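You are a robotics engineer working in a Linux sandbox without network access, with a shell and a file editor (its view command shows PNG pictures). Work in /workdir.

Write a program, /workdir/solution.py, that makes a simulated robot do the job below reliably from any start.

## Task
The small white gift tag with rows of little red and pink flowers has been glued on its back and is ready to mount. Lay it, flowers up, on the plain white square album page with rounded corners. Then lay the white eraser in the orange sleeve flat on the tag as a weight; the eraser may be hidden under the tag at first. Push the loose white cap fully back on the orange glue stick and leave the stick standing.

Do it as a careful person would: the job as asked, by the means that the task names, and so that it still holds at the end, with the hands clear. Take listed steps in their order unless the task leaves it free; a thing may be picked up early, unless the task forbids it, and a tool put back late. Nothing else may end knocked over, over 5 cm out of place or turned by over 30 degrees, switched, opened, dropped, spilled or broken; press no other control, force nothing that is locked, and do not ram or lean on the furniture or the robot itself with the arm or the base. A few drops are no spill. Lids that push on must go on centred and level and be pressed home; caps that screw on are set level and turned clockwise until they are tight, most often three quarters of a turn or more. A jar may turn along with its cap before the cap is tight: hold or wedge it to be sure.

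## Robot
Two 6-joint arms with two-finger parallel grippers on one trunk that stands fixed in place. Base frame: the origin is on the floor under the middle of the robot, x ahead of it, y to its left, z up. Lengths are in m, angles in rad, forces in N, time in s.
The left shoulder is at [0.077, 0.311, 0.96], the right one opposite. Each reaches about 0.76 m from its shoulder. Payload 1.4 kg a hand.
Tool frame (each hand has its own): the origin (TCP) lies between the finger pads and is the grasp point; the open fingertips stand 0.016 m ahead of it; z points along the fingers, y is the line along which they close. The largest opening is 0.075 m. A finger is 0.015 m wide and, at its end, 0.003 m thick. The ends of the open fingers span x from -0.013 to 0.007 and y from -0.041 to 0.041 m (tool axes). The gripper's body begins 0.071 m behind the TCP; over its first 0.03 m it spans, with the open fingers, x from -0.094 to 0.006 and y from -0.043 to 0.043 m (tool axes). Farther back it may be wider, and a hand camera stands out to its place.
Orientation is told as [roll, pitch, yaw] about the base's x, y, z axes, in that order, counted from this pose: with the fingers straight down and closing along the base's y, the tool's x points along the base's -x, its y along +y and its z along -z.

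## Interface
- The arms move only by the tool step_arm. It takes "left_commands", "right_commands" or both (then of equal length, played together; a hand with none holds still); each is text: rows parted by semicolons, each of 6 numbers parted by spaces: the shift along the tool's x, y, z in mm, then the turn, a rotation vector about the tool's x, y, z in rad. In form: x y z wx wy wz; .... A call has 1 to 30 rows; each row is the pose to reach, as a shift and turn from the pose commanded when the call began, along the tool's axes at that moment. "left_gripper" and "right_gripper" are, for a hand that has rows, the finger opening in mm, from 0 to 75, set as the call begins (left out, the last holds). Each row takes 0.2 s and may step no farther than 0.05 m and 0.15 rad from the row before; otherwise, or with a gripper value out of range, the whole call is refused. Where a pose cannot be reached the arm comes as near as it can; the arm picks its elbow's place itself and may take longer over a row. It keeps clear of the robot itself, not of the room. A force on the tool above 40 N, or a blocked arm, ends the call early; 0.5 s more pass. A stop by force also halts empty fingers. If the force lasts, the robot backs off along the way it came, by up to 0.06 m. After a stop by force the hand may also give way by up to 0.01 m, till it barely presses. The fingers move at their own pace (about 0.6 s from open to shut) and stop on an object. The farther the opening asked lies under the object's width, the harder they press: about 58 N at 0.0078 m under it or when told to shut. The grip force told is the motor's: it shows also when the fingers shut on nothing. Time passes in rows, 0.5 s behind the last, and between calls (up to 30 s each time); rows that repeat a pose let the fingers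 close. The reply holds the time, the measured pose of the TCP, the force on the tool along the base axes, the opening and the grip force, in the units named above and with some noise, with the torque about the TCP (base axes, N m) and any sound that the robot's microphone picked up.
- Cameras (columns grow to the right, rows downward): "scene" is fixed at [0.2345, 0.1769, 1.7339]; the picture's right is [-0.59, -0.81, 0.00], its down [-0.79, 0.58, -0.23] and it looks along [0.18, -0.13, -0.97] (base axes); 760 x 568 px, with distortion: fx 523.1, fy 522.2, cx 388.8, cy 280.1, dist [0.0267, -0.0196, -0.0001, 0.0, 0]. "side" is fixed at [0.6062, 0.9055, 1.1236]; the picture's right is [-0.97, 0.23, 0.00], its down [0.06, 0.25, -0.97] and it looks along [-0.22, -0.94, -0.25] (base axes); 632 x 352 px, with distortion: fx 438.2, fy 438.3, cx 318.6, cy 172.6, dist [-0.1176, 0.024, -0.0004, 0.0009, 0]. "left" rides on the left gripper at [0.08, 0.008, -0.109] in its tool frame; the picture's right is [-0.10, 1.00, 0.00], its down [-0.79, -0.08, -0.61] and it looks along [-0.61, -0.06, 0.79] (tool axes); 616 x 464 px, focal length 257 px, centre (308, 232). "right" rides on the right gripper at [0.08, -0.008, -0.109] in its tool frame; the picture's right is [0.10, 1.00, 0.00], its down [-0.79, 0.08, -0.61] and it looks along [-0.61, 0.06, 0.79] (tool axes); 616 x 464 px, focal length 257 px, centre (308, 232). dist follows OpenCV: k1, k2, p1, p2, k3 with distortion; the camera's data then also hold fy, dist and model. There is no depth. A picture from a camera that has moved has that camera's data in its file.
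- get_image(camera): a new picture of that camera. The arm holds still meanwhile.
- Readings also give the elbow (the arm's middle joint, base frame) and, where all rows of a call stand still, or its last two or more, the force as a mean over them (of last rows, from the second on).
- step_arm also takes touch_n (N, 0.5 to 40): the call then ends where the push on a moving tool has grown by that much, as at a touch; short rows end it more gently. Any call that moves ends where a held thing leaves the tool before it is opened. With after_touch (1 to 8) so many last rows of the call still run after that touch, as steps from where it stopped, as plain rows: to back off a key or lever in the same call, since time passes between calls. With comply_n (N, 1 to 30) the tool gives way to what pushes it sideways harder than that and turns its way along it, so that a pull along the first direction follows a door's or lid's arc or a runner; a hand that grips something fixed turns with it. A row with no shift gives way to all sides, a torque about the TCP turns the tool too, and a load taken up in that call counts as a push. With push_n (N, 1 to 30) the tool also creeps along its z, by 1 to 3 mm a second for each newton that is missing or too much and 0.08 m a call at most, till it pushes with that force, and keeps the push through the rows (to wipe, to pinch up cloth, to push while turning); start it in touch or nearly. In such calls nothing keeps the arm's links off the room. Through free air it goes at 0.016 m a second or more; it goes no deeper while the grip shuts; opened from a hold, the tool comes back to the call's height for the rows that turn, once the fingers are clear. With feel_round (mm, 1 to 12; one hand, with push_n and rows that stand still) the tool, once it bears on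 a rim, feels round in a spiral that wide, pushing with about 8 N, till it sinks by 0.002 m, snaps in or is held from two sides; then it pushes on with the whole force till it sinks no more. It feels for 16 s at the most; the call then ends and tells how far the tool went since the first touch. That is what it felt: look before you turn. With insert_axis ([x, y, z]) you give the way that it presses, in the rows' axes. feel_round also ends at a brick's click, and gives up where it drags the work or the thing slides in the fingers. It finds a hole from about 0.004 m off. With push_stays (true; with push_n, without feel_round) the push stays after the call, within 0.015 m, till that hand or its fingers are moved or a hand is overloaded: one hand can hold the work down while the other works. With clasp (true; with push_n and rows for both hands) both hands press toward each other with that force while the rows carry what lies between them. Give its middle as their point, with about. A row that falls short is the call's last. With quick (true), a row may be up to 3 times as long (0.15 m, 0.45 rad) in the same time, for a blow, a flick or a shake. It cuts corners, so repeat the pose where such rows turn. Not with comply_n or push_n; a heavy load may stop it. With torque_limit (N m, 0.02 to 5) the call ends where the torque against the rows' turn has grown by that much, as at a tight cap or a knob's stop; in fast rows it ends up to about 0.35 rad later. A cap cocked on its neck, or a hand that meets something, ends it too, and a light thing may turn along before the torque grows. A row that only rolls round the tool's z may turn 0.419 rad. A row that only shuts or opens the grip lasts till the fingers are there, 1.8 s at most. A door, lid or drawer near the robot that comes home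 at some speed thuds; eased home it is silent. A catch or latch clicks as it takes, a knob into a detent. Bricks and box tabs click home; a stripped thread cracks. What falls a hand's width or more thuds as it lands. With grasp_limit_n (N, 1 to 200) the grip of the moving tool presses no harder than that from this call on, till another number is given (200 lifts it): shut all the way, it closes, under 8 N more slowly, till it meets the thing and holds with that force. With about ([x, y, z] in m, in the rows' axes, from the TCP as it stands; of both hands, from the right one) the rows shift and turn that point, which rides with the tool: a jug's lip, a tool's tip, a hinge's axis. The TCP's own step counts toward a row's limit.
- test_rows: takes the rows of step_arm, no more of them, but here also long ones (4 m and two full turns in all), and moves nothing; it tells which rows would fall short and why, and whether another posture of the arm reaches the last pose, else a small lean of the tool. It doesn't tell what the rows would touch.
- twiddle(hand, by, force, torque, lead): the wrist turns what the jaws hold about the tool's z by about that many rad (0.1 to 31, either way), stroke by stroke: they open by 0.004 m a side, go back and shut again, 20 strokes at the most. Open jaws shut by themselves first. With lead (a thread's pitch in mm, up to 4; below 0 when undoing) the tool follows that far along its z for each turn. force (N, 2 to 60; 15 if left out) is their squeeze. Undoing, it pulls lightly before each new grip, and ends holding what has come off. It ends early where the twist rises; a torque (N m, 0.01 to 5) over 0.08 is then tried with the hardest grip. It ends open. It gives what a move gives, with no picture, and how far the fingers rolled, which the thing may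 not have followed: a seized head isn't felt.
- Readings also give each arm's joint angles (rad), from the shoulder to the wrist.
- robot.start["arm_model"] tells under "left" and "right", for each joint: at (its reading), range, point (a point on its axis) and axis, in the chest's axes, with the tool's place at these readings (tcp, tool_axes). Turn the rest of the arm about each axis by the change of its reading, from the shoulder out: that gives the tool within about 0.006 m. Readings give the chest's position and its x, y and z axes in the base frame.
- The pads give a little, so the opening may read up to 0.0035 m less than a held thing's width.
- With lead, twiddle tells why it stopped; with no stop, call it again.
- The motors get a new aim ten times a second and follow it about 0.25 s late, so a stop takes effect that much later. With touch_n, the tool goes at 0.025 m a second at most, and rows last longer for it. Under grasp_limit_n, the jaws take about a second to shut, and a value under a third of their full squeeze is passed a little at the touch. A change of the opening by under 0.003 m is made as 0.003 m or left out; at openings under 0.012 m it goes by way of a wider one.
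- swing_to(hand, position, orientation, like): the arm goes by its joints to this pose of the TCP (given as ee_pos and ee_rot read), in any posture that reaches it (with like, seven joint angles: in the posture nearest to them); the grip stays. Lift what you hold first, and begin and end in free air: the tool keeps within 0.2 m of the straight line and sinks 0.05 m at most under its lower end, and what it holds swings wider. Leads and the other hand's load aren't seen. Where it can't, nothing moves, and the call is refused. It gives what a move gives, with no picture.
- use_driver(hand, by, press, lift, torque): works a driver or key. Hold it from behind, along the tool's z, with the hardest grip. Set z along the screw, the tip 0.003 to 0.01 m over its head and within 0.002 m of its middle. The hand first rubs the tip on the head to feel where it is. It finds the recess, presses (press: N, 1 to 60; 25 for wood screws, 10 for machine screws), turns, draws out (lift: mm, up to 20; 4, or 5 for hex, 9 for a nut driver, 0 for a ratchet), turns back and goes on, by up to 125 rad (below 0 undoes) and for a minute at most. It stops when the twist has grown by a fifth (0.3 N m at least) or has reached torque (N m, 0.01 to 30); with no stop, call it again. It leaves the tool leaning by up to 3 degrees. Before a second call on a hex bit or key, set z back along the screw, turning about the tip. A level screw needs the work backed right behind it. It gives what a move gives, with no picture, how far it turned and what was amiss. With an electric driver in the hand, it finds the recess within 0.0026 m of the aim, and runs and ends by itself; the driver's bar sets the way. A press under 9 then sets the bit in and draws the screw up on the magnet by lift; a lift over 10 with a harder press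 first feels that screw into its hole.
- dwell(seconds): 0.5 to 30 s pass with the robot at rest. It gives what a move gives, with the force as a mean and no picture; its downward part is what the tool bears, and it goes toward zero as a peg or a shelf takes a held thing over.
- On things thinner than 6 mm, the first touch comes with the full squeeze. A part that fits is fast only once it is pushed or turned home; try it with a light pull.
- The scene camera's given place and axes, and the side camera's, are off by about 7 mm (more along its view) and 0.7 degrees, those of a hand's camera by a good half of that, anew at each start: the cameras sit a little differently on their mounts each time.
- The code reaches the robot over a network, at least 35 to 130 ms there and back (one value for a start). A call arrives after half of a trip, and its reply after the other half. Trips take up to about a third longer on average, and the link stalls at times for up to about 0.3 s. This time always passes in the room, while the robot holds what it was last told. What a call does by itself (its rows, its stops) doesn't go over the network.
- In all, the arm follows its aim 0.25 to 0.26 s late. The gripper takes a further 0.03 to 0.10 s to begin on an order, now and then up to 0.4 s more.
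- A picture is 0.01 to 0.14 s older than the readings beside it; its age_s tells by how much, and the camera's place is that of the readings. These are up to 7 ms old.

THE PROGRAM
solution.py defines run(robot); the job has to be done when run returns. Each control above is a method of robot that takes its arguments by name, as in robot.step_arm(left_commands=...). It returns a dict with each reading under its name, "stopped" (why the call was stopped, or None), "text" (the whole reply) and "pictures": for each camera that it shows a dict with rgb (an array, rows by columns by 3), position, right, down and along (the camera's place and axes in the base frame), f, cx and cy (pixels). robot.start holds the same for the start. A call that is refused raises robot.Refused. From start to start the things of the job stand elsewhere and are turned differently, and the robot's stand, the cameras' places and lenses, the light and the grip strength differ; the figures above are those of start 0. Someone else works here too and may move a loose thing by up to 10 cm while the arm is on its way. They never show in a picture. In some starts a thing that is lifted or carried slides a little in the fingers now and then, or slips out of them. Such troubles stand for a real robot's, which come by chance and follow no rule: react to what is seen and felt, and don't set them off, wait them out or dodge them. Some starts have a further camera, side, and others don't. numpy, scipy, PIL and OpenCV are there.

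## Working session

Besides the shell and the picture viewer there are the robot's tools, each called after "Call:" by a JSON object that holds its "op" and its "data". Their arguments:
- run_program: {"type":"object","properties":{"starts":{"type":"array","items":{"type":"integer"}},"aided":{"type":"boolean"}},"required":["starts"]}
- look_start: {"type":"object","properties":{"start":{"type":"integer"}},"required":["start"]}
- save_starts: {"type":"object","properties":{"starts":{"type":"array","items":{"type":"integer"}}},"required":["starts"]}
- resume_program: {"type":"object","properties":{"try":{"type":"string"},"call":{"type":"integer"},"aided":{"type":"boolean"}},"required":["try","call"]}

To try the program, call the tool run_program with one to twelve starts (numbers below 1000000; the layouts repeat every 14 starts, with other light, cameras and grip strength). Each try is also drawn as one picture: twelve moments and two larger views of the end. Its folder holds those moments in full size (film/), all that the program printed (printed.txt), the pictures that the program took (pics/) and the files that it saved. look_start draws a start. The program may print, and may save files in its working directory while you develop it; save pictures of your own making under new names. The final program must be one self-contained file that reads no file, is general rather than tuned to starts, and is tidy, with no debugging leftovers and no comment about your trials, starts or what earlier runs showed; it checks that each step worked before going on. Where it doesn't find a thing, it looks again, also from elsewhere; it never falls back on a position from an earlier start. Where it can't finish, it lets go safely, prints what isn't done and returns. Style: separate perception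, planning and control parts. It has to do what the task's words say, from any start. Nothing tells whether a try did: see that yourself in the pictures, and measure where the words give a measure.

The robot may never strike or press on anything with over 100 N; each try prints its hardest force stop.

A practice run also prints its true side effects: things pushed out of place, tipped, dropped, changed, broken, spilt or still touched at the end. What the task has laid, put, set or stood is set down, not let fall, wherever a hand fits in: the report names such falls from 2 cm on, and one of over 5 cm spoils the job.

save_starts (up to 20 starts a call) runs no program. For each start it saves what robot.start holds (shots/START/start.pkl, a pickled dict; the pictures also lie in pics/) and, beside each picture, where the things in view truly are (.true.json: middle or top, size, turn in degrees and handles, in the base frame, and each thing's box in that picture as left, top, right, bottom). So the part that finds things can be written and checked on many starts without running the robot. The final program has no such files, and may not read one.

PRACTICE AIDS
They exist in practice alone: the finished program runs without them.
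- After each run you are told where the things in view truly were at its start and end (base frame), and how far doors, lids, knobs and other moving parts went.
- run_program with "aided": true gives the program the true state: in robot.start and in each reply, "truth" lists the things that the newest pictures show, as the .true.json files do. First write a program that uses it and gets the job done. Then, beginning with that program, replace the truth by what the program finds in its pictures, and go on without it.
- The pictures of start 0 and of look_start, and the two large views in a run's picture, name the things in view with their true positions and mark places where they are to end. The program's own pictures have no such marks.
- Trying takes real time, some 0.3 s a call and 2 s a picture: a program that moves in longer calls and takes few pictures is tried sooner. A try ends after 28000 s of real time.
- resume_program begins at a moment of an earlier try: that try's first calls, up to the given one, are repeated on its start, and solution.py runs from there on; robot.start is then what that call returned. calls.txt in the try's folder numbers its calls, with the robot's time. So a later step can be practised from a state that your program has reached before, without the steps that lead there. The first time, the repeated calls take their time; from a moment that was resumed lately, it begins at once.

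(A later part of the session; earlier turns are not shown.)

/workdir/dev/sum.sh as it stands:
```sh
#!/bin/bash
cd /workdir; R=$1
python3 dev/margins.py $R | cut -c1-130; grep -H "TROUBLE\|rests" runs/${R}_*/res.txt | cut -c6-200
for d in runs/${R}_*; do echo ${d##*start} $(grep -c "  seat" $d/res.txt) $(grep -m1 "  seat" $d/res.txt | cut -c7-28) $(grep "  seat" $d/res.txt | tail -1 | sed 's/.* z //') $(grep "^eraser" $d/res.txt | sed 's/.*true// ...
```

View /workdir/runs/067_start206/film.png

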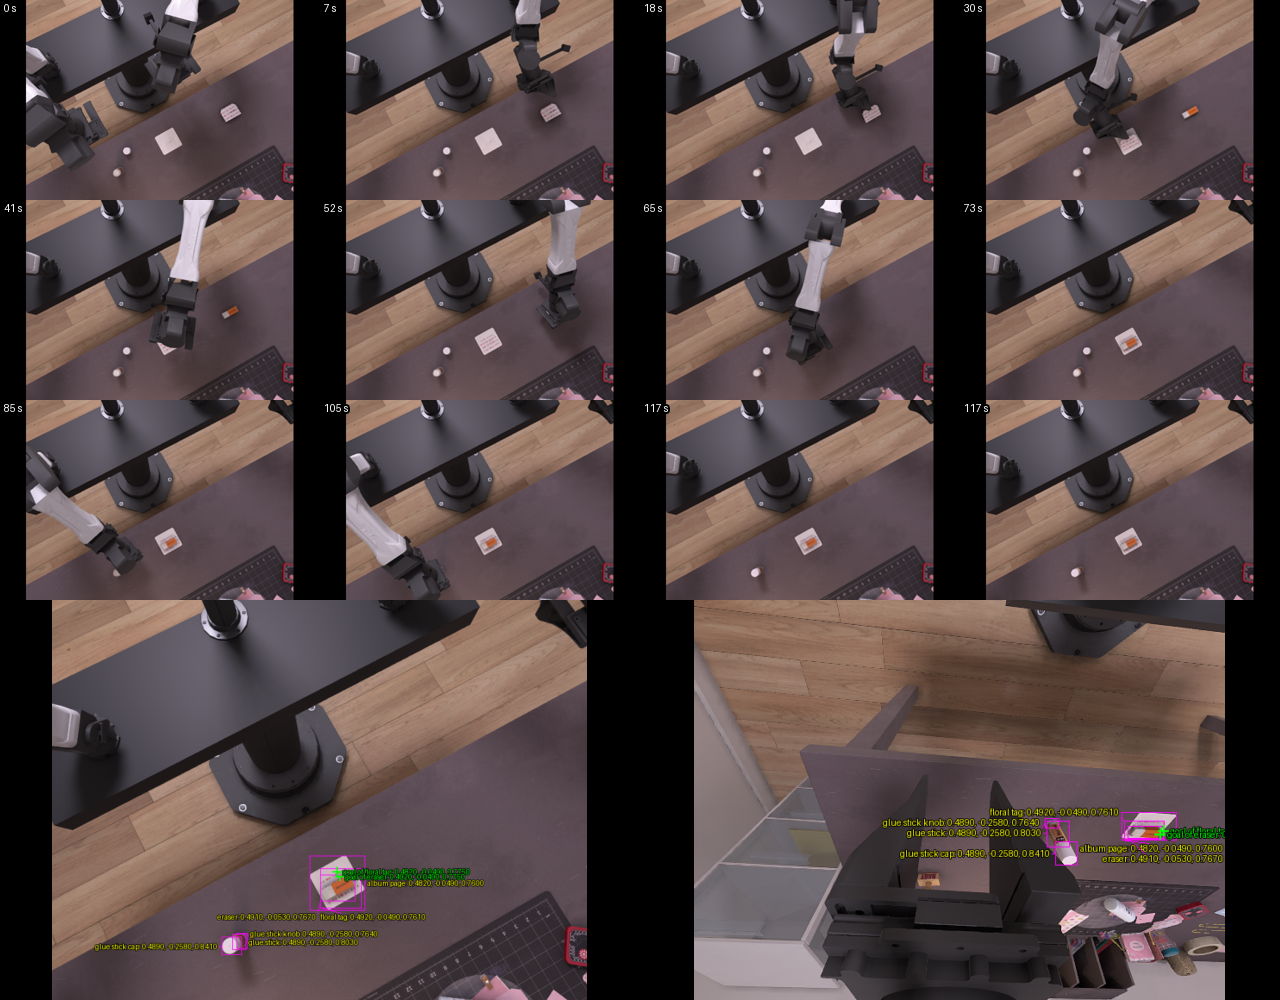

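Call:
{"op": "run_program", "data": {"starts": [212,213,214,215,216,230,244,258,219,220,221,222], "aided": true}}

```text
start 212: the program ran to its end; ended at 131 s after 114 calls; force stops 0; side effects: none; picture: runs/068_start212/film.png
truly, at the start (base frame, m): floral tag middle [0.499, 0.26, 0.772], turned -90.0 degrees; album page middle [0.594, 0.105, 0.76], turned 44.0 degrees; eraser middle [0.5, 0.26, 0.766], turned -90.0 degrees; glue stick middle [0.596, -0.162, 0.803], turned -56.0 degrees; glue stick cap middle [0.44, -0.15, 0.777], turned -90.0 degrees; glue core middle [0.596, -0.162, 0.823], slid to -0.0 (shut 0.0, open 0.012); glue stick knob middle [0.596, -0.162, 0.764], turned to -0.0 degrees (shut 0.0, open 720.0)
truly, at the end (base frame, m): floral tag middle [0.593, 0.103, 0.761], turned -134.0 degrees; album page middle [0.594, 0.105, 0.76], turned 44.0 degrees; eraser middle [0.59, 0.101, 0.767], turned -134.0 degrees; glue stick middle [0.594, -0.163, 0.803], turned -55.0 degrees
truly, parts that move: glue core slides from 0 (shut) to 12 (open) mm: -0 at the start, -0 to -0 on the way, 0 at the end; glue stick knob turns from 0 (shut) to 720 (open) degrees: -0 at the start, -0 to -0 on the way, 0 at the end; clip jaw turns from 0 (shut) to 32 (open) degrees: 2 at the start, 2 to 2 on the way, 2 at the end; tag end turns from 0 (shut) to 80 (open) degrees: 0 at the start, 0 to 0 on the way, 0 at the end; tin lid turns from 0 (shut) to 115 (open) degrees: -0 at the start, -0 to -0 on the way, -0 at the end; booklet cover turns from 0 (shut) to 178 (open) degrees: -0 at the start, -0 to -0 on the way, -0 at the end; tag end turns from 0 (shut) to 80 (open) degrees: -0 at the start, -0 to -0 on the way, -0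 at the end; tag end turns from 0 (shut) to 80 (open) degrees: 0 at the start, 0 to 0 on the way, 0 at the end

start 213: the program ran to its end; ended at 118 s after 110 calls; force stops 0; side effects: none; picture: runs/068_start213/film.png
truly, at the start (base frame, m): floral tag middle [0.499, 0.26, 0.772], turned -90.0 degrees; album page middle [0.531, 0.076, 0.76], turned 136.0 degrees; eraser middle [0.5, 0.26, 0.766], turned -90.0 degrees; glue stick middle [0.544, -0.124, 0.803], turned -104.0 degrees; glue stick cap middle [0.44, -0.15, 0.777], turned -90.0 degrees; glue core middle [0.544, -0.124, 0.823], slid to -0.0 (shut 0.0, open 0.012); glue stick knob middle [0.544, -0.124, 0.764], turned to -0.0 degrees (shut 0.0, open 720.0)
truly, at the end (base frame, m): floral tag middle [0.532, 0.075, 0.761], turned -135.0 degrees; album page middle [0.531, 0.076, 0.76], turned 136.0 degrees; eraser middle [0.53, 0.074, 0.767], turned -135.0 degrees; glue stick middle [0.544, -0.124, 0.803], turned -104.0 degrees
truly, parts that move: glue core slides from 0 (shut) to 12 (open) mm: -0 at the start, -0 to -0 on the way, 0 at the end; glue stick knob turns from 0 (shut) to 720 (open) degrees: -0 at the start, -0 to 0.1 on the way, 0.1 at the end; tag end turns from 0 (shut) to 80 (open) degrees: 0 at the start, 0 to 0 on the way, 0 at the end; clip jaw turns from 0 (shut) to 32 (open) degrees: 2 at the start, 2 to 2 on the way, 2 at the end; tin lid turns from 0 (shut) to 115 (open) degrees: -0 at the start, -0 to -0 on the way, -0 at the end; booklet cover turns from 0 (shut) to 178 (open) degrees: -0 at the start, -0 to -0 on the way, -0 at the end; tag end turns from 0 (shut) to 80 (open) degrees: -0 at the start, -0 to -0 on the way, -0 at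 the end; tag end turns from 0 (shut) to 80 (open) degrees: 0 at the start, 0 to 0 on the way, 0 at the end

start 214: the program ran to its end; ended at 124 s after 109 calls; force stops 0; side effects: none; picture: runs/068_start214/film.png
truly, at the start (base frame, m): floral tag middle [0.499, 0.21, 0.772], turned -90.0 degrees; album page middle [0.586, -0.077, 0.76], turned -80.0 degrees; eraser middle [0.5, 0.21, 0.766], turned -90.0 degrees; glue stick middle [0.453, -0.326, 0.803], turned -100.0 degrees; glue stick cap middle [0.44, -0.2, 0.777], turned -90.0 degrees; glue core middle [0.453, -0.326, 0.823], slid to -0.0 (shut 0.0, open 0.012); glue stick knob middle [0.453, -0.326, 0.764], turned to -0.0 degrees (shut 0.0, open 720.0); plain gift tag middle [0.683, 0.415, 0.76], turned 121.0 degrees
truly, at the end (base frame, m): floral tag middle [0.587, -0.079, 0.761], turned -151.0 degrees; album page middle [0.586, -0.077, 0.76], turned -80.0 degrees; eraser middle [0.584, -0.08, 0.767], turned -139.0 degrees; glue stick middle [0.452, -0.327, 0.803], turned -99.0 degrees; glue stick cap middle [0.452, -0.327, 0.841], turned -109.0 degrees; glue core middle [0.452, -0.327, 0.823], slid to -0.0 (shut 0.0, open 0.012); glue stick knob middle [0.452, -0.327, 0.764], turned to -0.0 degrees (shut 0.0, open 720.0)
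truly, parts that move: glue core slides from 0 (shut) to 12 (open) mm: -0 at the start, -0 to -0 on the way, -0 at the end; glue stick knob turns from 0 (shut) to 720 (open) degrees: -0 at the start, -0 to -0 on the way, -0 at the end; clip jaw turns from 0 (shut) to 32 (open) degrees: 2 at the start, 2 to 2 on the way, 2 at the end; tag end turns from 0 (shut) to 80 (open) degrees: 0 at the start, 0 to 0 on the way, 0 at the end; tin lid turns from 0 (shut) to 115 (open) degrees: -0 at the start, -0 to -0 on the way, -0 at the end; booklet cover turns from 0 (shut) to 178 (open) degrees: -0 at the start, -0 to -0 on the way, -0 at the end; tag end turns from 0 (shut) to 80 (open) degrees: -0 at the start, -0 to -0 on the way, -0 at the end; tag end turns from 0 (shut) to 80 (open) degrees: 0 at the start, 0 to 0 on the way, 0 at the end

start 215: the program ran to its end; ended at 120 s after 105 calls; force stops 0; side effects: none; picture: runs/068_start215/film.png
truly, at the start (base frame, m): floral tag middle [0.499, 0.21, 0.772], turned -90.0 degrees; album page middle [0.452, 0.008, 0.76], turned 45.0 degrees; eraser middle [0.5, 0.21, 0.766], turned -90.0 degrees; glue stick middle [0.591, -0.196, 0.803], turned 0.0 degrees; glue stick cap middle [0.44, -0.2, 0.777], turned -90.0 degrees; glue core middle [0.591, -0.196, 0.823], slid to -0.0 (shut 0.0, open 0.012); glue stick knob middle [0.591, -0.196, 0.764], turned to -0.0 degrees (shut 0.0, open 720.0)
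truly, at the end (base frame, m): floral tag middle [0.453, 0.006, 0.761], turned -137.0 degrees; album page middle [0.452, 0.008, 0.76], turned 45.0 degrees; eraser middle [0.451, 0.005, 0.767], turned -135.0 degrees; glue stick middle [0.59, -0.197, 0.803], turned 1.0 degrees; glue stick cap middle [0.59, -0.197, 0.841], turned -97.0 degrees
truly, parts that move: glue core slides from 0 (shut) to 12 (open) mm: -0 at the start, -0 to -0 on the way, -0 at the end; glue stick knob turns from 0 (shut) to 720 (open) degrees: -0 at the start, -0 to -0 on the way, -0 at the end; tag end turns from 0 (shut) to 80 (open) degrees: 0 at the start, 0 to 0 on the way, 0 at the end; clip jaw turns from 0 (shut) to 32 (open) degrees: 2 at the start, 2 to 2 on the way, 2 at the end; tin lid turns from 0 (shut) to 115 (open) degrees: -0 at the start, -0 to -0 on the way, -0 at the end; tag end turns from 0 (shut) to 80 (open) degrees: 0 at the start, 0 to 0 on the way, 0 at the end; booklet cover turns from 0 (shut) to 178 (open) degrees: -0 at the start, -0 to -0 on the way, -0 at the end; tag end turns from 0 (shut) to 80 (open) degrees: -0 at the start, -0 to -0 on the way, -0 at the end

start 216: the program ran to its end; ended at 132 s after 108 calls; force stops 7, the hardest at 40 N; side effects: glue stick tipped; glue stick was pushed out of place; glue stick/cap is still touched; picture: runs/068_start216/film.png
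truly, at the start (base frame, m): floral tag middle [0.499, 0.26, 0.772], turned -90.0 degrees; album page middle [0.531, -0.038, 0.76], turned 34.0 degrees; eraser middle [0.5, 0.26, 0.766], turned -90.0 degrees; glue stick middle [0.603, -0.134, 0.803], turned 88.0 degrees; glue stick cap middle [0.44, -0.15, 0.777], turned -90.0 degrees; glue core middle [0.603, -0.134, 0.823], slid to -0.0 (shut 0.0, open 0.012); glue stick knob middle [0.603, -0.134, 0.764], turned to -0.0 degrees (shut 0.0, open 720.0)
truly, at the end (base frame, m): floral tag middle [0.534, -0.04, 0.761], turned -144.0 degrees; album page middle [0.531, -0.038, 0.76], turned 34.0 degrees; eraser middle [0.532, -0.041, 0.767], turned -142.0 degrees; glue stick middle [0.653, -0.119, 0.773], turned 109.0 degrees; glue stick cap middle [0.27, -0.477, 1.0], turned -106.0 degrees
truly, parts that move: glue core slides from 0 (shut) to 12 (open) mm: -0 at the start, -0 to -0 on the way, 0 at the end; glue stick knob turns from 0 (shut) to 720 (open) degrees: -0 at the start, -0 to -0 on the way, 0 at the end; clip jaw turns from 0 (shut) to 32 (open) degrees: 2 at the start, 2 to 2 on the way, 2 at the end; tag end turns from 0 (shut) to 80 (open) degrees: 0 at the start, 0 to 0 on the way, 0 at the end; tin lid turns from 0 (shut) to 115 (open) degrees: -0 at the start, -0 to -0 on the way, -0 at the end; booklet cover turns from 0 (shut) to 178 (open) degrees: -0 at the start, -0 to -0 on the way, -0 at the end; tag end turns from 0 (shut) to 80 (open) degrees: -0 at the start, -0 to -0 on the way, -0 at the end; tag end turns from 0 (shut) to 80 (open) degrees: 0 at the start, 0 to 0 on the way, 0 at the end
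Not done: pushing the cap on the glue stick, because the right arm did not get through (stopped in row 4 (right hand): the force on the tool passed its limit at 40 N (the readings are from after the stop); the commanded pose is now the measured one).

start 230: the program ran to its end; ended at 129 s after 118 calls; force stops 0; side effects: none; picture: runs/068_start230/film.png
truly, at the start (base frame, m): floral tag middle [0.499, 0.26, 0.772], turned -90.0 degrees; album page middle [0.531, -0.038, 0.76], turned 34.0 degrees; eraser middle [0.5, 0.26, 0.766], turned -90.0 degrees; glue stick middle [0.603, -0.134, 0.803], turned 88.0 degrees; glue stick cap middle [0.44, -0.15, 0.777], turned -90.0 degrees; glue core middle [0.603, -0.134, 0.823], slid to -0.0 (shut 0.0, open 0.012); glue stick knob middle [0.603, -0.134, 0.764], turned to -0.0 degrees (shut 0.0, open 720.0)
truly, at the end (base frame, m): floral tag middle [0.531, -0.038, 0.761], turned -143.0 degrees; album page middle [0.531, -0.038, 0.76], turned 34.0 degrees; eraser middle [0.529, -0.041, 0.767], turned -144.0 degrees; glue stick middle [0.602, -0.135, 0.803], turned 89.0 degrees
truly, parts that move: glue core slides from 0 (shut) to 12 (open) mm: -0 at the start, -0 to -0 on the way, -0 at the end; glue stick knob turns from 0 (shut) to 720 (open) degrees: -0 at the start, -0 to -0 on the way, 0 at the end; tag end turns from 0 (shut) to 80 (open) degrees: 0 at the start, 0 to 0 on the way, 0 at the end; clip jaw turns from 0 (shut) to 32 (open) degrees: 2 at the start, 2 to 2 on the way, 2 at the end; tin lid turns from 0 (shut) to 115 (open) degrees: -0 at the start, -0 to -0 on the way, -0 at the end; booklet cover turns from 0 (shut) to 178 (open) degrees: -0 at the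 start, -0 to -0 on the way, -0 at the end; tag end turns from 0 (shut) to 80 (open) degrees: -0 at the start, -0 to -0 on the way, -0 at the end; tag end turns from 0 (shut) to 80 (open) degrees: 0 at the start, 0 to 0 on the way, 0 at the end

start 244: the program ran to its end; ended at 120 s after 104 calls; force stops 0; side effects: none; picture: runs/068_start244/film.png
truly, at the start (base frame, m): floral tag middle [0.499, 0.26, 0.772], turned -90.0 degrees; album page middle [0.531, -0.038, 0.76], turned 34.0 degrees; eraser middle [0.5, 0.26, 0.766], turned -90.0 degrees; glue stick middle [0.603, -0.134, 0.803], turned 88.0 degrees; glue stick cap middle [0.44, -0.15, 0.777], turned -90.0 degrees; glue core middle [0.603, -0.134, 0.823], slid to -0.0 (shut 0.0, open 0.012); glue stick knob middle [0.603, -0.134, 0.764], turned to -0.0 degrees (shut 0.0, open 720.0)
truly, at the end (base frame, m): floral tag middle [0.532, -0.041, 0.761], turned -145.0 degrees; album page middle [0.531, -0.038, 0.76], turned 34.0 degrees; eraser middle [0.528, -0.042, 0.767], turned -144.0 degrees; glue stick middle [0.601, -0.135, 0.803], turned 88.0 degrees
truly, parts that move: glue core slides from 0 (shut) to 12 (open) mm: -0 at the start, -0 to -0 on the way, -0 at the end; glue stick knob turns from 0 (shut) to 720 (open) degrees: -0 at the start, -0 to -0 on the way, -0 at the end; tag end turns from 0 (shut) to 80 (open) degrees: 0 at the start, 0 to 0 on the way, 0 at the end; clip jaw turns from 0 (shut) to 32 (open) degrees: 2 at the start, 2 to 2 on the way, 2 at the end; tin lid turns from 0 (shut) to 115 (open) degrees: -0 at the start, -0 to -0 on the way, -0 at the end; tag end turns from 0 (shut) to 80 (open) degrees: 0 at the start, 0 to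 0 on the way, 0 at the end; booklet cover turns from 0 (shut) to 178 (open) degrees: -0 at the start, -0 to -0 on the way, -0 at the end; tag end turns from 0 (shut) to 80 (open) degrees: -0 at the start, -0 to -0 on the way, -0 at the end

start 258: the program ran to its end; ended at 122 s after 104 calls; force stops 0; side effects: none; picture: runs/068_start258/film.png
truly, at the start (base frame, m): floral tag middle [0.499, 0.26, 0.772], turned -90.0 degrees; album page middle [0.531, -0.038, 0.76], turned 34.0 degrees; eraser middle [0.5, 0.26, 0.766], turned -90.0 degrees; glue stick middle [0.603, -0.134, 0.803], turned 88.0 degrees; glue stick cap middle [0.44, -0.15, 0.777], turned -90.0 degrees; glue core middle [0.603, -0.134, 0.823], slid to -0.0 (shut 0.0, open 0.012); glue stick knob middle [0.603, -0.134, 0.764], turned to -0.0 degrees (shut 0.0, open 720.0)
truly, at the end (base frame, m): floral tag middle [0.533, -0.04, 0.761], turned -147.0 degrees; album page middle [0.531, -0.038, 0.76], turned 34.0 degrees; eraser middle [0.53, -0.041, 0.767], turned -146.0 degrees; glue stick middle [0.601, -0.135, 0.803], turned 88.0 degrees
truly, parts that move: glue core slides from 0 (shut) to 12 (open) mm: -0 at the start, -0 to -0 on the way, -0 at the end; glue stick knob turns from 0 (shut) to 720 (open) degrees: -0 at the start, -0 to -0 on the way, -0 at the end; tag end turns from 0 (shut) to 80 (open) degrees: 0 at the start, 0 to 0 on the way, 0 at the end; tin lid turns from 0 (shut) to 115 (open) degrees: -0 at the start, -0 to -0 on the way, -0 at the end; booklet cover turns from 0 (shut) to 178 (open) degrees: -0 at the start, -0 to -0 on the way, -0 at the end; tag end turns from 0 (shut) to 80 (open) degrees: -0 at the start,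 -0 to -0 on the way, -0 at the end; tag end turns from 0 (shut) to 80 (open) degrees: 0 at the start, 0 to 0 on the way, 0 at the end; clip jaw turns from 0 (shut) to 32 (open) degrees: 2 at the start, 2 to 2.1 on the way, 2 at the end

start 219: the program ran to its end; ended at 119 s after 104 calls; force stops 0; side effects: none; picture: runs/068_start219/film.png
truly, at the start (base frame, m): floral tag middle [0.449, 0.26, 0.772], turned -90.0 degrees; album page middle [0.499, 0.016, 0.76], turned 67.0 degrees; eraser middle [0.45, 0.26, 0.766], turned -90.0 degrees; glue stick middle [0.445, -0.126, 0.803], turned -148.0 degrees; glue core middle [0.445, -0.126, 0.823], slid to -0.0 (shut 0.0, open 0.012); glue stick cap middle [0.39, -0.15, 0.777], turned -90.0 degrees; glue stick knob middle [0.445, -0.126, 0.764], turned to -0.0 degrees (shut 0.0, open 720.0)
truly, at the end (base frame, m): floral tag middle [0.499, 0.015, 0.761], turned -114.0 degrees; album page middle [0.499, 0.016, 0.76], turned 67.0 degrees; eraser middle [0.498, 0.014, 0.767], turned -113.0 degrees; glue stick middle [0.443, -0.128, 0.803], turned -147.0 degrees; glue stick cap middle [0.443, -0.128, 0.841], turned -91.0 degrees; glue core middle [0.443, -0.128, 0.823], slid to 0.0 (shut 0.0, open 0.012); rubber stamp middle [0.65, -0.46, 0.792], turned -80.0 degrees; glue stick knob middle [0.443, -0.128, 0.764], turned to 0.0 degrees (shut 0.0, open 720.0)
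truly, parts that move: glue core slides from 0 (shut) to 12 (open) mm: -0 at the start, -0 to -0 on the way, 0 at the end; glue stick knob turns from 0 (shut) to 720 (open) degrees: -0 at the start, -0 to -0 on the way, 0 at the end; clip jaw turns from 0 (shut) to 32 (open) degrees: 2 at the start, 2 to 2 on the way, 2 at the end; tag end turns from 0 (shut) to 80 (open) degrees: 0 at the start, 0 to 0 on the way, 0 at the end; tin lid turns from 0 (shut) to 115 (open) degrees: -0 at the start, -0 to -0 on the way, -0 at the end; booklet cover turns from 0 (shut) to 178 (open) degrees: -0 at the start, -0 to -0 on the way, -0 at the end; tag end turns from 0 (shut) to 80 (open) degrees: -0 at the start, -0 to -0 on the way, -0 at the end; tag end turns from 0 (shut) to 80 (open) degrees: 0 at the start, 0 to 0 on the way, 0 at the end

start 220: the program ran to its end; ended at 122 s after 105 calls; force stops 0; side effects: none; picture: runs/068_start220/film.png
truly, at the start (base frame, m): floral tag middle [0.499, 0.21, 0.772], turned -90.0 degrees; album page middle [0.482, -0.049, 0.76], turned 90.0 degrees; eraser middle [0.5, 0.21, 0.766], turned -90.0 degrees; glue stick middle [0.491, -0.258, 0.803], turned -103.0 degrees; glue core middle [0.491, -0.258, 0.823], slid to -0.0 (shut 0.0, open 0.012); glue stick cap middle [0.44, -0.2, 0.777], turned -90.0 degrees; glue stick knob middle [0.491, -0.258, 0.764], turned to -0.0 degrees (shut 0.0, open 720.0)
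truly, at the end (base frame, m): floral tag middle [0.486, -0.047, 0.761], turned -90.0 degrees; album page middle [0.482, -0.049, 0.76], turned 90.0 degrees; eraser middle [0.482, -0.053, 0.767], turned -90.0 degrees; glue stick middle [0.49, -0.258, 0.803], turned -103.0 degrees; glue stick cap middle [0.49, -0.258, 0.841], turned -102.0 degrees; glue core middle [0.49, -0.258, 0.823], slid to 0.0 (shut 0.0, open 0.012); glue stick knob middle [0.49, -0.258, 0.764], turned to 0.0 degrees (shut 0.0, open 720.0)
truly, parts that move: glue core slides from 0 (shut) to 12 (open) mm: -0 at the start, -0 to -0 on the way, 0 at the end; glue stick knob turns from 0 (shut) to 720 (open) degrees: -0 at the start, -0 to -0 on the way, 0 at the end; clip jaw turns from 0 (shut) to 32 (open) degrees: 2 at the start, 2 to 2 on the way, 2 at the end; tag end turns from 0 (shut) to 80 (open) degrees: 0 at the start, 0 to 0 on the way, 0 at the end; tin lid turns from 0 (shut) to 115 (open) degrees: -0 at the start, -0 to -0 on the way, -0 at the end; booklet cover turns from 0 (shut) to 178 (open) degrees: -0 at the start, -0 to -0 on the way, -0 at the end; tag end turns from 0 (shut) to 80 (open) degrees: 0 at the start, 0 to 0 on the way, 0 at the end; tag end turns from 0 (shut) to 80 (open) degrees: -0 at the start, -0 to -0 on the way, -0 at the end

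start 221: the program ran to its end; ended at 130 s after 118 calls; force stops 0; side effects: none; picture: runs/068_start221/film.png
truly, at the start (base frame, m): floral tag middle [0.499, 0.21, 0.772], turned -90.0 degrees; album page middle [0.523, 0.034, 0.76], turned -85.0 degrees; eraser middle [0.5, 0.21, 0.766], turned -90.0 degrees; glue stick middle [0.622, -0.227, 0.803], turned 18.0 degrees; glue stick cap middle [0.44, -0.2, 0.777], turned -90.0 degrees; glue core middle [0.622, -0.227, 0.823], slid to -0.0 (shut 0.0, open 0.012); glue stick knob middle [0.622, -0.227, 0.764], turned to -0.0 degrees (shut 0.0, open 720.0)
truly, at the end (base frame, m): floral tag middle [0.524, 0.036, 0.761], turned -87.0 degrees; album page middle [0.523, 0.034, 0.76], turned -85.0 degrees; eraser middle [0.523, 0.032, 0.767], turned -86.0 degrees; glue stick middle [0.622, -0.227, 0.803], turned 18.0 degrees
truly, parts that move: glue core slides from 0 (shut) to 12 (open) mm: -0 at the start, -0 to -0 on the way, 0 at the end; glue stick knob turns from 0 (shut) to 720 (open) degrees: -0 at the start, -0 to 0.1 on the way, 0.1 at the end; clip jaw turns from 0 (shut) to 32 (open) degrees: 2 at the start, 2 to 2 on the way, 2 at the end; tag end turns from 0 (shut) to 80 (open) degrees: 0 at the start, 0 to 0 on the way, 0 at the end; tin lid turns from 0 (shut) to 115 (open) degrees: -0 at the start, -0 to -0 on the way, -0 at the end; booklet cover turns from 0 (shut) to 178 (open) degrees: -0 at the start, -0 to -0 on the way, -0 at the end; tag end turns from 0 (shut) to 80 (open) degrees: -0 at the start, -0 to -0 on the way, -0 at the end; tag end turns from 0 (shut) to 80 (open) degrees: 0 at the start, 0 to 0 on the way, 0 at the end

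start 222: the program ran to its end; ended at 127 s after 108 calls; force stops 0; side effects: none; picture: runs/068_start222/film.png
truly, at the start (base frame, m): floral tag middle [0.549, 0.21, 0.772], turned -90.0 degrees; album page middle [0.674, -0.007, 0.76], turned -150.0 degrees; eraser middle [0.55, 0.21, 0.766], turned -90.0 degrees; glue stick middle [0.543, -0.143, 0.803], turned -72.0 degrees; glue stick cap middle [0.49, -0.2, 0.777], turned -90.0 degrees; glue core middle [0.543, -0.143, 0.823], slid to -0.0 (shut 0.0, open 0.012); glue stick knob middle [0.543, -0.143, 0.764], turned to -0.0 degrees (shut 0.0, open 720.0)
truly, at the end (base frame, m): floral tag middle [0.678, -0.009, 0.761], turned -139.0 degrees; album page middle [0.674, -0.007, 0.76], turned -150.0 degrees; eraser middle [0.676, -0.011, 0.767], turned -126.0 degrees; glue stick middle [0.542, -0.143, 0.803], turned -72.0 degrees
truly, parts that move: glue core slides from 0 (shut) to 12 (open) mm: -0 at the start, -0 to -0 on the way, 0 at the end; glue stick knob turns from 0 (shut) to 720 (open) degrees: -0 at the start, -0 to -0 on the way, 0 at the end; tag end turns from 0 (shut) to 80 (open) degrees: 0 at the start, 0 to 0 on the way, 0 at the end; clip jaw turns from 0 (shut) to 32 (open) degrees: 2 at the start, 2 to 2 on the way, 2 at the end; tin lid turns from 0 (shut) to 115 (open) degrees: -0 at the start, -0 to -0 on the way, -0 at the end; booklet cover turns from 0 (shut) to 178 (open) degrees: -0 at the start, -0 to -0 on the way, -0 at the end; tag end turns from 0 (shut) to 80 (open) degrees: -0 at the start, -0 to -0 on the way, -0 at the end; tag end turns from 0 (shut) to 80 (open) degrees: 0 at the start, 0 to 0 on the way, 0 at the end
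```

```bash
cd /workdir; dev/sum.sh 068
```

```text
capped-open 11 median 0.26 max 0.35 low 0.22:068_230 0.24:068_258 0.25:068_212 0.25:068_215 0.25:068_244 0.26:068_221 0.33:068_213
confirm 2 median 0.7 max 0.7 low 0.69:068_258/21 0.7:068_230/21
fit album page 72 median 0.97 max 0.99 low 0.91:068_216/14 0.91:068_230/14 0.92:068_214/14 0.92:068_215/15 0.92:068_216/15 0.92:06
fit cap 36 median 0.9 max 0.96 low 0.69:068_258/21 0.7:068_230/21 0.74:068_244/21 0.75:068_212/23 0.75:068_216/21 0.76:068_214/21 
fit capped glue stick 11 median 0.76 max 0.83 low 0.69:068_212/33 0.69:068_230/33 0.7:068_258/31 0.74:068_221/33 0.75:068_215/31 0
fit eraser 52 median 0.85 max 0.95 low 0.66:068_222/12 0.73:068_222/11 0.74:068_214/12 0.76:068_230/12 0.77:068_214/11 0.78:068_21
fit floral tag 36 median 0.94 max 0.96 low 0.87:068_219/3 0.9:068_215/2 0.91:068_215/3 0.91:068_220/2 0.91:068_222/2 0.91:068_230/
fit glue stick 53 median 0.7 max 0.82 low 0.58:068_212/26 0.58:068_216/24 0.6:068_212/27 0.6:068_215/24 0.62:068_221/27 0.62:068_2
flowers long 24 median 64 max 65 low 63:068_220 64:068_212 64:068_212 64:068_213 64:068_214 64:068_215 64:068_215
flowers short 24 median 45 max 46 low 44:068_213 44:068_220 45:068_212 45:068_212 45:068_213 45:068_214 45:068_214
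neck 58 median 0.76 max 0.84 low 0.66:068_212 0.67:068_212 0.67:068_212 0.69:068_212 0.7:068_213 0.72:068_214 0.72:068_214
ridge 12 median 2.14 max 2.24 low 1.97:068_244 1.99:068_220 2.03:068_212 2.03:068_216 2.08:068_215 2.1:068_222 2.14:068_214
068_start212/res.txt:TROUBLE the eraser has moved tag[593,103,761]-134/0 page[594,105,760]44/0 eraser[579,247,766]-92/0 stick[596,-162,803]-56/0 cap[440,-150,777]-90/0
068_start212/res.txt:  rests
068_start216/res.txt:  rests
068_start216/res.txt:  rests
068_start216/res.txt:TROUBLE the right arm did not get through (stopped in row 2 (right hand): the force on the tool passed its limit at 40 N (the readings are from after the stop); the commanded
068_start216/res.txt:TROUBLE the right arm did not get through (stopped in row 5 (right hand): the force on the tool passed its limit at 40 N (the readings are from after the stop); the commanded
068_start216/res.txt:TROUBLE the right arm did not get through (stopped in row 3 (right hand): the force on the tool passed its limit at 40 N (the readings are from after the stop); the commanded
068_start216/res.txt:TROUBLE the right arm did not get through (stopped in row 4 (right hand): the force on the tool passed its limit at 40 N (the readings are from after the stop); the commanded
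068_start216/res.txt:TROUBLE the right arm did not get through (stopped in row 3 (right hand): the force on the tool passed its limit at 40 N (the readings are from after the stop); the commanded
068_start216/res.txt:TROUBLE the right arm did not get through (stopped in row 4 (right hand): the force on the tool passed its limit at 40 N (the readings are from after the stop); the commanded
068_start221/res.txt:TROUBLE the eraser has moved tag[524,36,761]-87/0 page[523,34,760]-85/0 eraser[483,154,766]-94/0 stick[622,-227,803]18/0 cap[440,-200,777]-90/0
212 5 [-0.41 -0.01 0.14] t 13.4 snap ((0.841, 1), 1) ', array([-3., -2., 6.]), -134.0, -134.
213 5 [-0.64 0.2 5. ] t 13.2 snap ((0.841, 0), 0) ', array([-2., -1., 6.]), -135.0, -135.
214 5 [-0.59 -0.15 3.87] t 13.0 snap ((0.841, 1), 1) ', array([-3., -1., 6.]), -139.0, -151.
215 5 [0.12 0.12 2.19] tilt 13.4 snap ((0.841, 2), 2) ', array([-2., -1., 6.]), -135.0, -137.
216 2 [-0.87 1.12 -0.76] t -0.9 ((0.853, 2), 0) ', array([-2., -1., 6.]), -142.0, -144.
219 5 [2.12 0.16 0.05] tilt 12.6 snap ((0.841, 1), 1) ', array([-1., -1., 6.]), -113.0, -114.
220 5 [-0.41 0.08 3.08] t 13.1 snap ((0.841, 2), 1) ', array([-4., -6., 6.]), -90.0, -90.0)
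221 5 [-0.28 0.08 3.05] t 14.2 snap ((0.841, 1), 1) ', array([-1., -4., 6.]), -86.0, -87.0)
222 6 [ 1.19 -0.01 0.5 ] t 13.4 snap ((0.841, 1), 1) ', array([-2., -2., 6.]), -126.0, -139.
230 5 [-0.71 -0.09 0.89] t 13.2 snap ((0.841, 0), 0) ', array([-2., -3., 6.]), -144.0, -143.
244 5 [ 0.22 -0.02 0.97] t 14.1 snap ((0.841, 1), 1) ', array([-4., -1., 6.]), -144.0, -145.
258 5 [-0.15 -0.04 0.82] t 13.4 snap ((0.841, 1), 1) ', array([-3., -1., 6.]), -146.0, -147.
Not done: pushing the cap on the glue stick, because the right arm did not get through (stopped in row 4 (right hand): the force on the tool passed its limit at 40 N (the readings are from after the stop); the commanded pose is now the measured one).
```

```bash
cd /workdir; n=$(grep -n "plan move the cap" runs/068_start216/dev.txt | cut -d: -f1); sed -n "$n,\$p" runs/068_start216/dev.txt | grep -v "held\|level\|fits\|PIC\|neck \[" | cut -c1-210 | head -60
```

```text
  plan move the cap score 0.93 [(23, 62)]
    r t 89.3 p [ 436.8 -141.2  819.3] lag [-2.2 -0.6 -5.4] lead [ -1.   9.  10. -12.  -5.  -4.] F [-0.7 -0.1  1.9] w 42.0 g 0.0  
  track cap [ 0.53  0.81 -0.    0.13 -0.21 -0.  ]
    r t 91.5 p [ 435.3 -142.4  786.5] lag [-1.3 -1.5 -4.7] lead [ -3.  10.   7. -12.  -1.   1.] F [0.6 0.4 1.8] w 42.0 g 0.1  
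    r t 92.5 p [ 437.2 -142.3  787.4] lag [1.8 1.3 5.5] lead [ -0. -15.   2.  -3.  -4.  -2.] F [-1.3  0.  -1.5] w 42.0 g 0.1  
  track cap [ 0.55 -1.11  0.    0.01  0.09  0.  ]
    r t 95.3 p [ 435.8 -141.7  787.6] lag [3.1 0.6 4.6] lead [-3. -9. -5.  0. -3. -0.] F [0.9 0.3 0.2] w 24.6 g 26.1  
    r t 101.0 p [ 602.4 -129.1  894.8] lag [ 0.1 -2.5 -4.5] lead [-4. 11. -6.  6.  2.  4.] F [-8.1 -3.2 -1.8] w 24.6 g 25.9  
  track glue stick [ 1.14  0.25 -1.41 -0.02  0.11  0.14]
    r t 103.3 p [ 587.2 -133.3  872.5] lag [ 0.3 -1.5  6.8] lead [ -4. -18.  15. -17.  -6.  -0.] F [ 4.8  1.5 -1.1] w 24.1 g 30.1  
RES SLID [-1.4  -0.01 -0.55  0.22 -2.87 -0.05]
  track glue stick [13.97  5.05  0.26 -0.43  1.35 -0.5 ]
    r t 105.0 p [ 603.1 -127.7  858.4] lag [ 0.8 -1.8 -3.6] lead [ -4.  12. -13.  13.  -2.  -6.] F [-5.5 -0.2  0.7] w 24.1 g 30.0  
    r t 105.8 p [ 604.  -128.   861.1] lag [ 2.5 -1.6 10. ] lead [ -3. -17.  -4.   3.   3.  -4.] F [ 3.7  1.5 -0.6] w 24.1 g 30.1  
RES SLID [-0.34  0.02 -0.27 -0.26 -3.35  0.18]
  track glue stick [-5.13 -0.67 -0.25  0.33 -1.38 -0.11]
    r t 107.1 p [ 597.9 -128.7  859.4] lag [-0.2 -0.2 -5. ] lead [  0.  14. -10.  11.  -0.  -5.] F [-7.5 -2.  -0.3] w 24.1 g 29.6  
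    r t 107.9 p [ 598.7 -128.9  860.2] lag [ 1.6 -0.4 10.7] lead [ -3. -20.  -1.   2.  -6.  -2.] F [ 1.8  0.6 -2.5] w 24.1 g 30.2  
  track glue stick [-1.86  0.26 -0.02  0.31 -0.45 -0.04]
    r t 110.0 p [ 608.  -125.2  863.7] lag [-1.9  0.7 -9.5] lead [ 0. 16.  3. -3. -5.  1.] F [-4.3 -2.4  0.8] w 24.1 g 30.1  
    r t 112.6 p [ 631.1 -118.8  889.1] lag [-20.4  -6.4 -43. ] lead [  2.  76. -17.  80.   7.   1.] F [-11.9  -3.8   5.3] w 24.1 g 29.8  
RES   seat [-0.87  1.12 -0.76] tilt [-7.17  0.34  0.  ] z -28.3  ((0.852, 0), 1)
    r t 115.0 p [ 609.3 -125.2  861.9] lag [-8.  -1.9 -5.6] lead [ 1.  9. -4. 35.  2.  3.] F [11.4  4.   4.1] w 24.1 g 30.4  
RES   seat [ 7.91 -0.25 -0.31] tilt [-1.62  0.12  0.  ] z -0.9  ((0.853, 2), 0)
    r t 116.5 p [ 612.5 -125.1  867.6] lag [ -4.4  -0.5 -10.4] lead [  2.  24. -14.  21.   1.   1.] F [-11.3  -3.1  -1.3] w 24.1 g 30.1  
    r t 117.5 p [ 616.9 -123.5  869.5] lag [-3.1  0.6  4.1] lead [  4.  27. -74.  60.   7.   9.] F [0.9 1.1 0.5] w 24.1 g 29.9 stopped in row 2 (right hand): the force on the tool passed its limit at 40 N (the 
    TEXT ['stops so far: 1, the hardest at 40 N', 'stopped in row 2 (right hand): the force on the tool passed its limit at 40 N (the readings are from after the stop); the commanded pose is now the measured on
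RES TROUBLE the right arm did not get through (stopped in row 2 (right hand): the force on the tool passed its limit at 40 N (the readings are from after the stop); the commanded pose is now the measured one) t
    r t 119.1 p [ 607.8 -126.5  862.6] lag [ 2.5  1.7 -4.1] lead [  2.  58. -99.  45.   4.   3.] F [8.8 2.7 1.2] w 24.1 g 30.2 stopped in row 5 (right hand): the force on the tool passed its limit at 40 N (the 
    TEXT ['stops so far: 2, the hardest at 40 N', 'stopped in row 5 (right hand): the force on the tool passed its limit at 40 N (the readings are from after the stop); the commanded pose is now the measured on
RES TROUBLE the right arm did not get through (stopped in row 5 (right hand): the force on the tool passed its limit at 40 N (the readings are from after the stop); the commanded pose is now the measured one) t
    r t 120.2 p [ 597.6 -129.3  848.4] lag [15.1  5.2  5. ] lead [   2.   63. -134.   14.    3.    4.] F [12.1  3.3  0.7] w 24.1 g 30.3 stopped in row 3 (right hand): the force on the tool passed its limit at 4
    TEXT ['stops so far: 3, the hardest at 40 N', 'stopped in row 3 (right hand): the force on the tool passed its limit at 40 N (the readings are from after the stop); the commanded pose is now the measured on
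RES TROUBLE the right arm did not get through (stopped in row 3 (right hand): the force on the tool passed its limit at 40 N (the readings are from after the stop); the commanded pose is now the measured one) t
    r t 121.4 p [ 604.5 -127.1  857.3] lag [ 11.4   4.  -17.7] lead [   2.  137. -201.   48.    4.    5.] F [ 3.8  1.8 -0.2] w 24.1 g 29.9 stopped in row 4 (right hand): the force on the tool passed its limit a
    TEXT ['stops so far: 4, the hardest at 40 N', 'stopped in row 4 (right hand): the force on the tool passed its limit at 40 N (the readings are from after the stop); the commanded pose is now the measured on
RES TROUBLE the right arm did not get through (stopped in row 4 (right hand): the force on the tool passed its limit at 40 N (the readings are from after the stop); the commanded pose is now the measured one) t
    r t 122.6 p [ 589.3 -131.6  828.7] lag [25.   8.  20.8] lead [   1.   44. -152.   -8.    2.    5.] F [ 0.9  0.4 -3.5] w 24.1 g 29.9 stopped in row 3 (right hand): the force on the tool passed its limit at 4
    TEXT ['stops so far: 5, the hardest at 40 N', 'stopped in row 3 (right hand): the force on the tool passed its limit at 40 N (the readings are from after the stop); the commanded pose is now the measured on
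RES TROUBLE the right arm did not get through (stopped in row 3 (right hand): the force on the tool passed its limit at 40 N (the readings are from after the stop); the commanded pose is now the measured one) t
    r t 124.4 p [ 623.6 -121.   836.8] lag [ -6.8  -1.9 -17.4] lead [ 0. 32. -6. 19.  1.  4.] F [5.6 2.5 0.4] w 24.1 g 30.2  
    TEXT ['stops so far: 5, the hardest at 40 N']
    r t 126.2 p [ 610.7 -124.8  831.7] lag [11.   3.3  7. ] lead [   1.   51. -121.   27.    2.   -1.] F [ 7.8  2.  -1.5] w 24.1 g 29.7 stopped in row 4 (right hand): the force on the tool passed its limit at 4
    TEXT ['stops so far: 6, the hardest at 40 N', 'stopped in row 4 (right hand): the force on the tool passed its limit at 40 N (the readings are from after the stop); the commanded pose is now the measured on
RES TROUBLE the right arm did not get through (stopped in row 4 (right hand): the force on the tool passed its limit at 40 N (the readings are from after the stop); the commanded pose is now the measured one) t
    r t 127.7 p [ 601.5 -127.3  829.7] lag [ 9.7  2.6 34.1] lead [  -1.   39. -204.  102.   -1.    0.] F [ 8.8  2.  -1.2] w 24.1 g 30.0 stopped in row 5 (right hand): the force on the tool passed its limit at 4
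    TEXT ['stops so far: 7, the hardest at 40 N', 'stopped in row 5 (right hand): the force on the tool passed its limit at 40 N (the readings are from after the stop); the commanded pose is now the measured on
    r t 129.8 p [ 564.8 -139.4  916.6] lag [-2.5 -1.  -9.6] lead [ -0.  -0.  35. -19.  -0.  -2.] F [10.1  3.6  3.5] w 24.1 g 30.4  
    TEXT ['stops so far: 7, the hardest at 40 N']
    r t 131.2 p [ 271.9 -471.4 1004.1] lag [-2.   1.3 -4.1] lead [ -5.  -8.  24. -14.  -8.  -1.] F [ 1.8 -0.8  3.2] w 24.1 g 30.2  
    TEXT ['stops so far: 7, the hardest at 40 N']
    r t 132.0 p [ 272.9 -472.3 1004.5] lag [-3.   2.2 -4.6] lead [-4. -7. 26. -9. -7. -1.] F [ 3.6 -1.4  3.6] w 24.1 g 29.9  
    TEXT ['stops so far: 7, the hardest at 40 N']
RES END tag[534,-40,761]-144/0 page[531,-38,760]34/0 eraser[532,-41,767]-142/0 stick[653,-119,773]109/90 cap[271,-478,1001]-106/20
```

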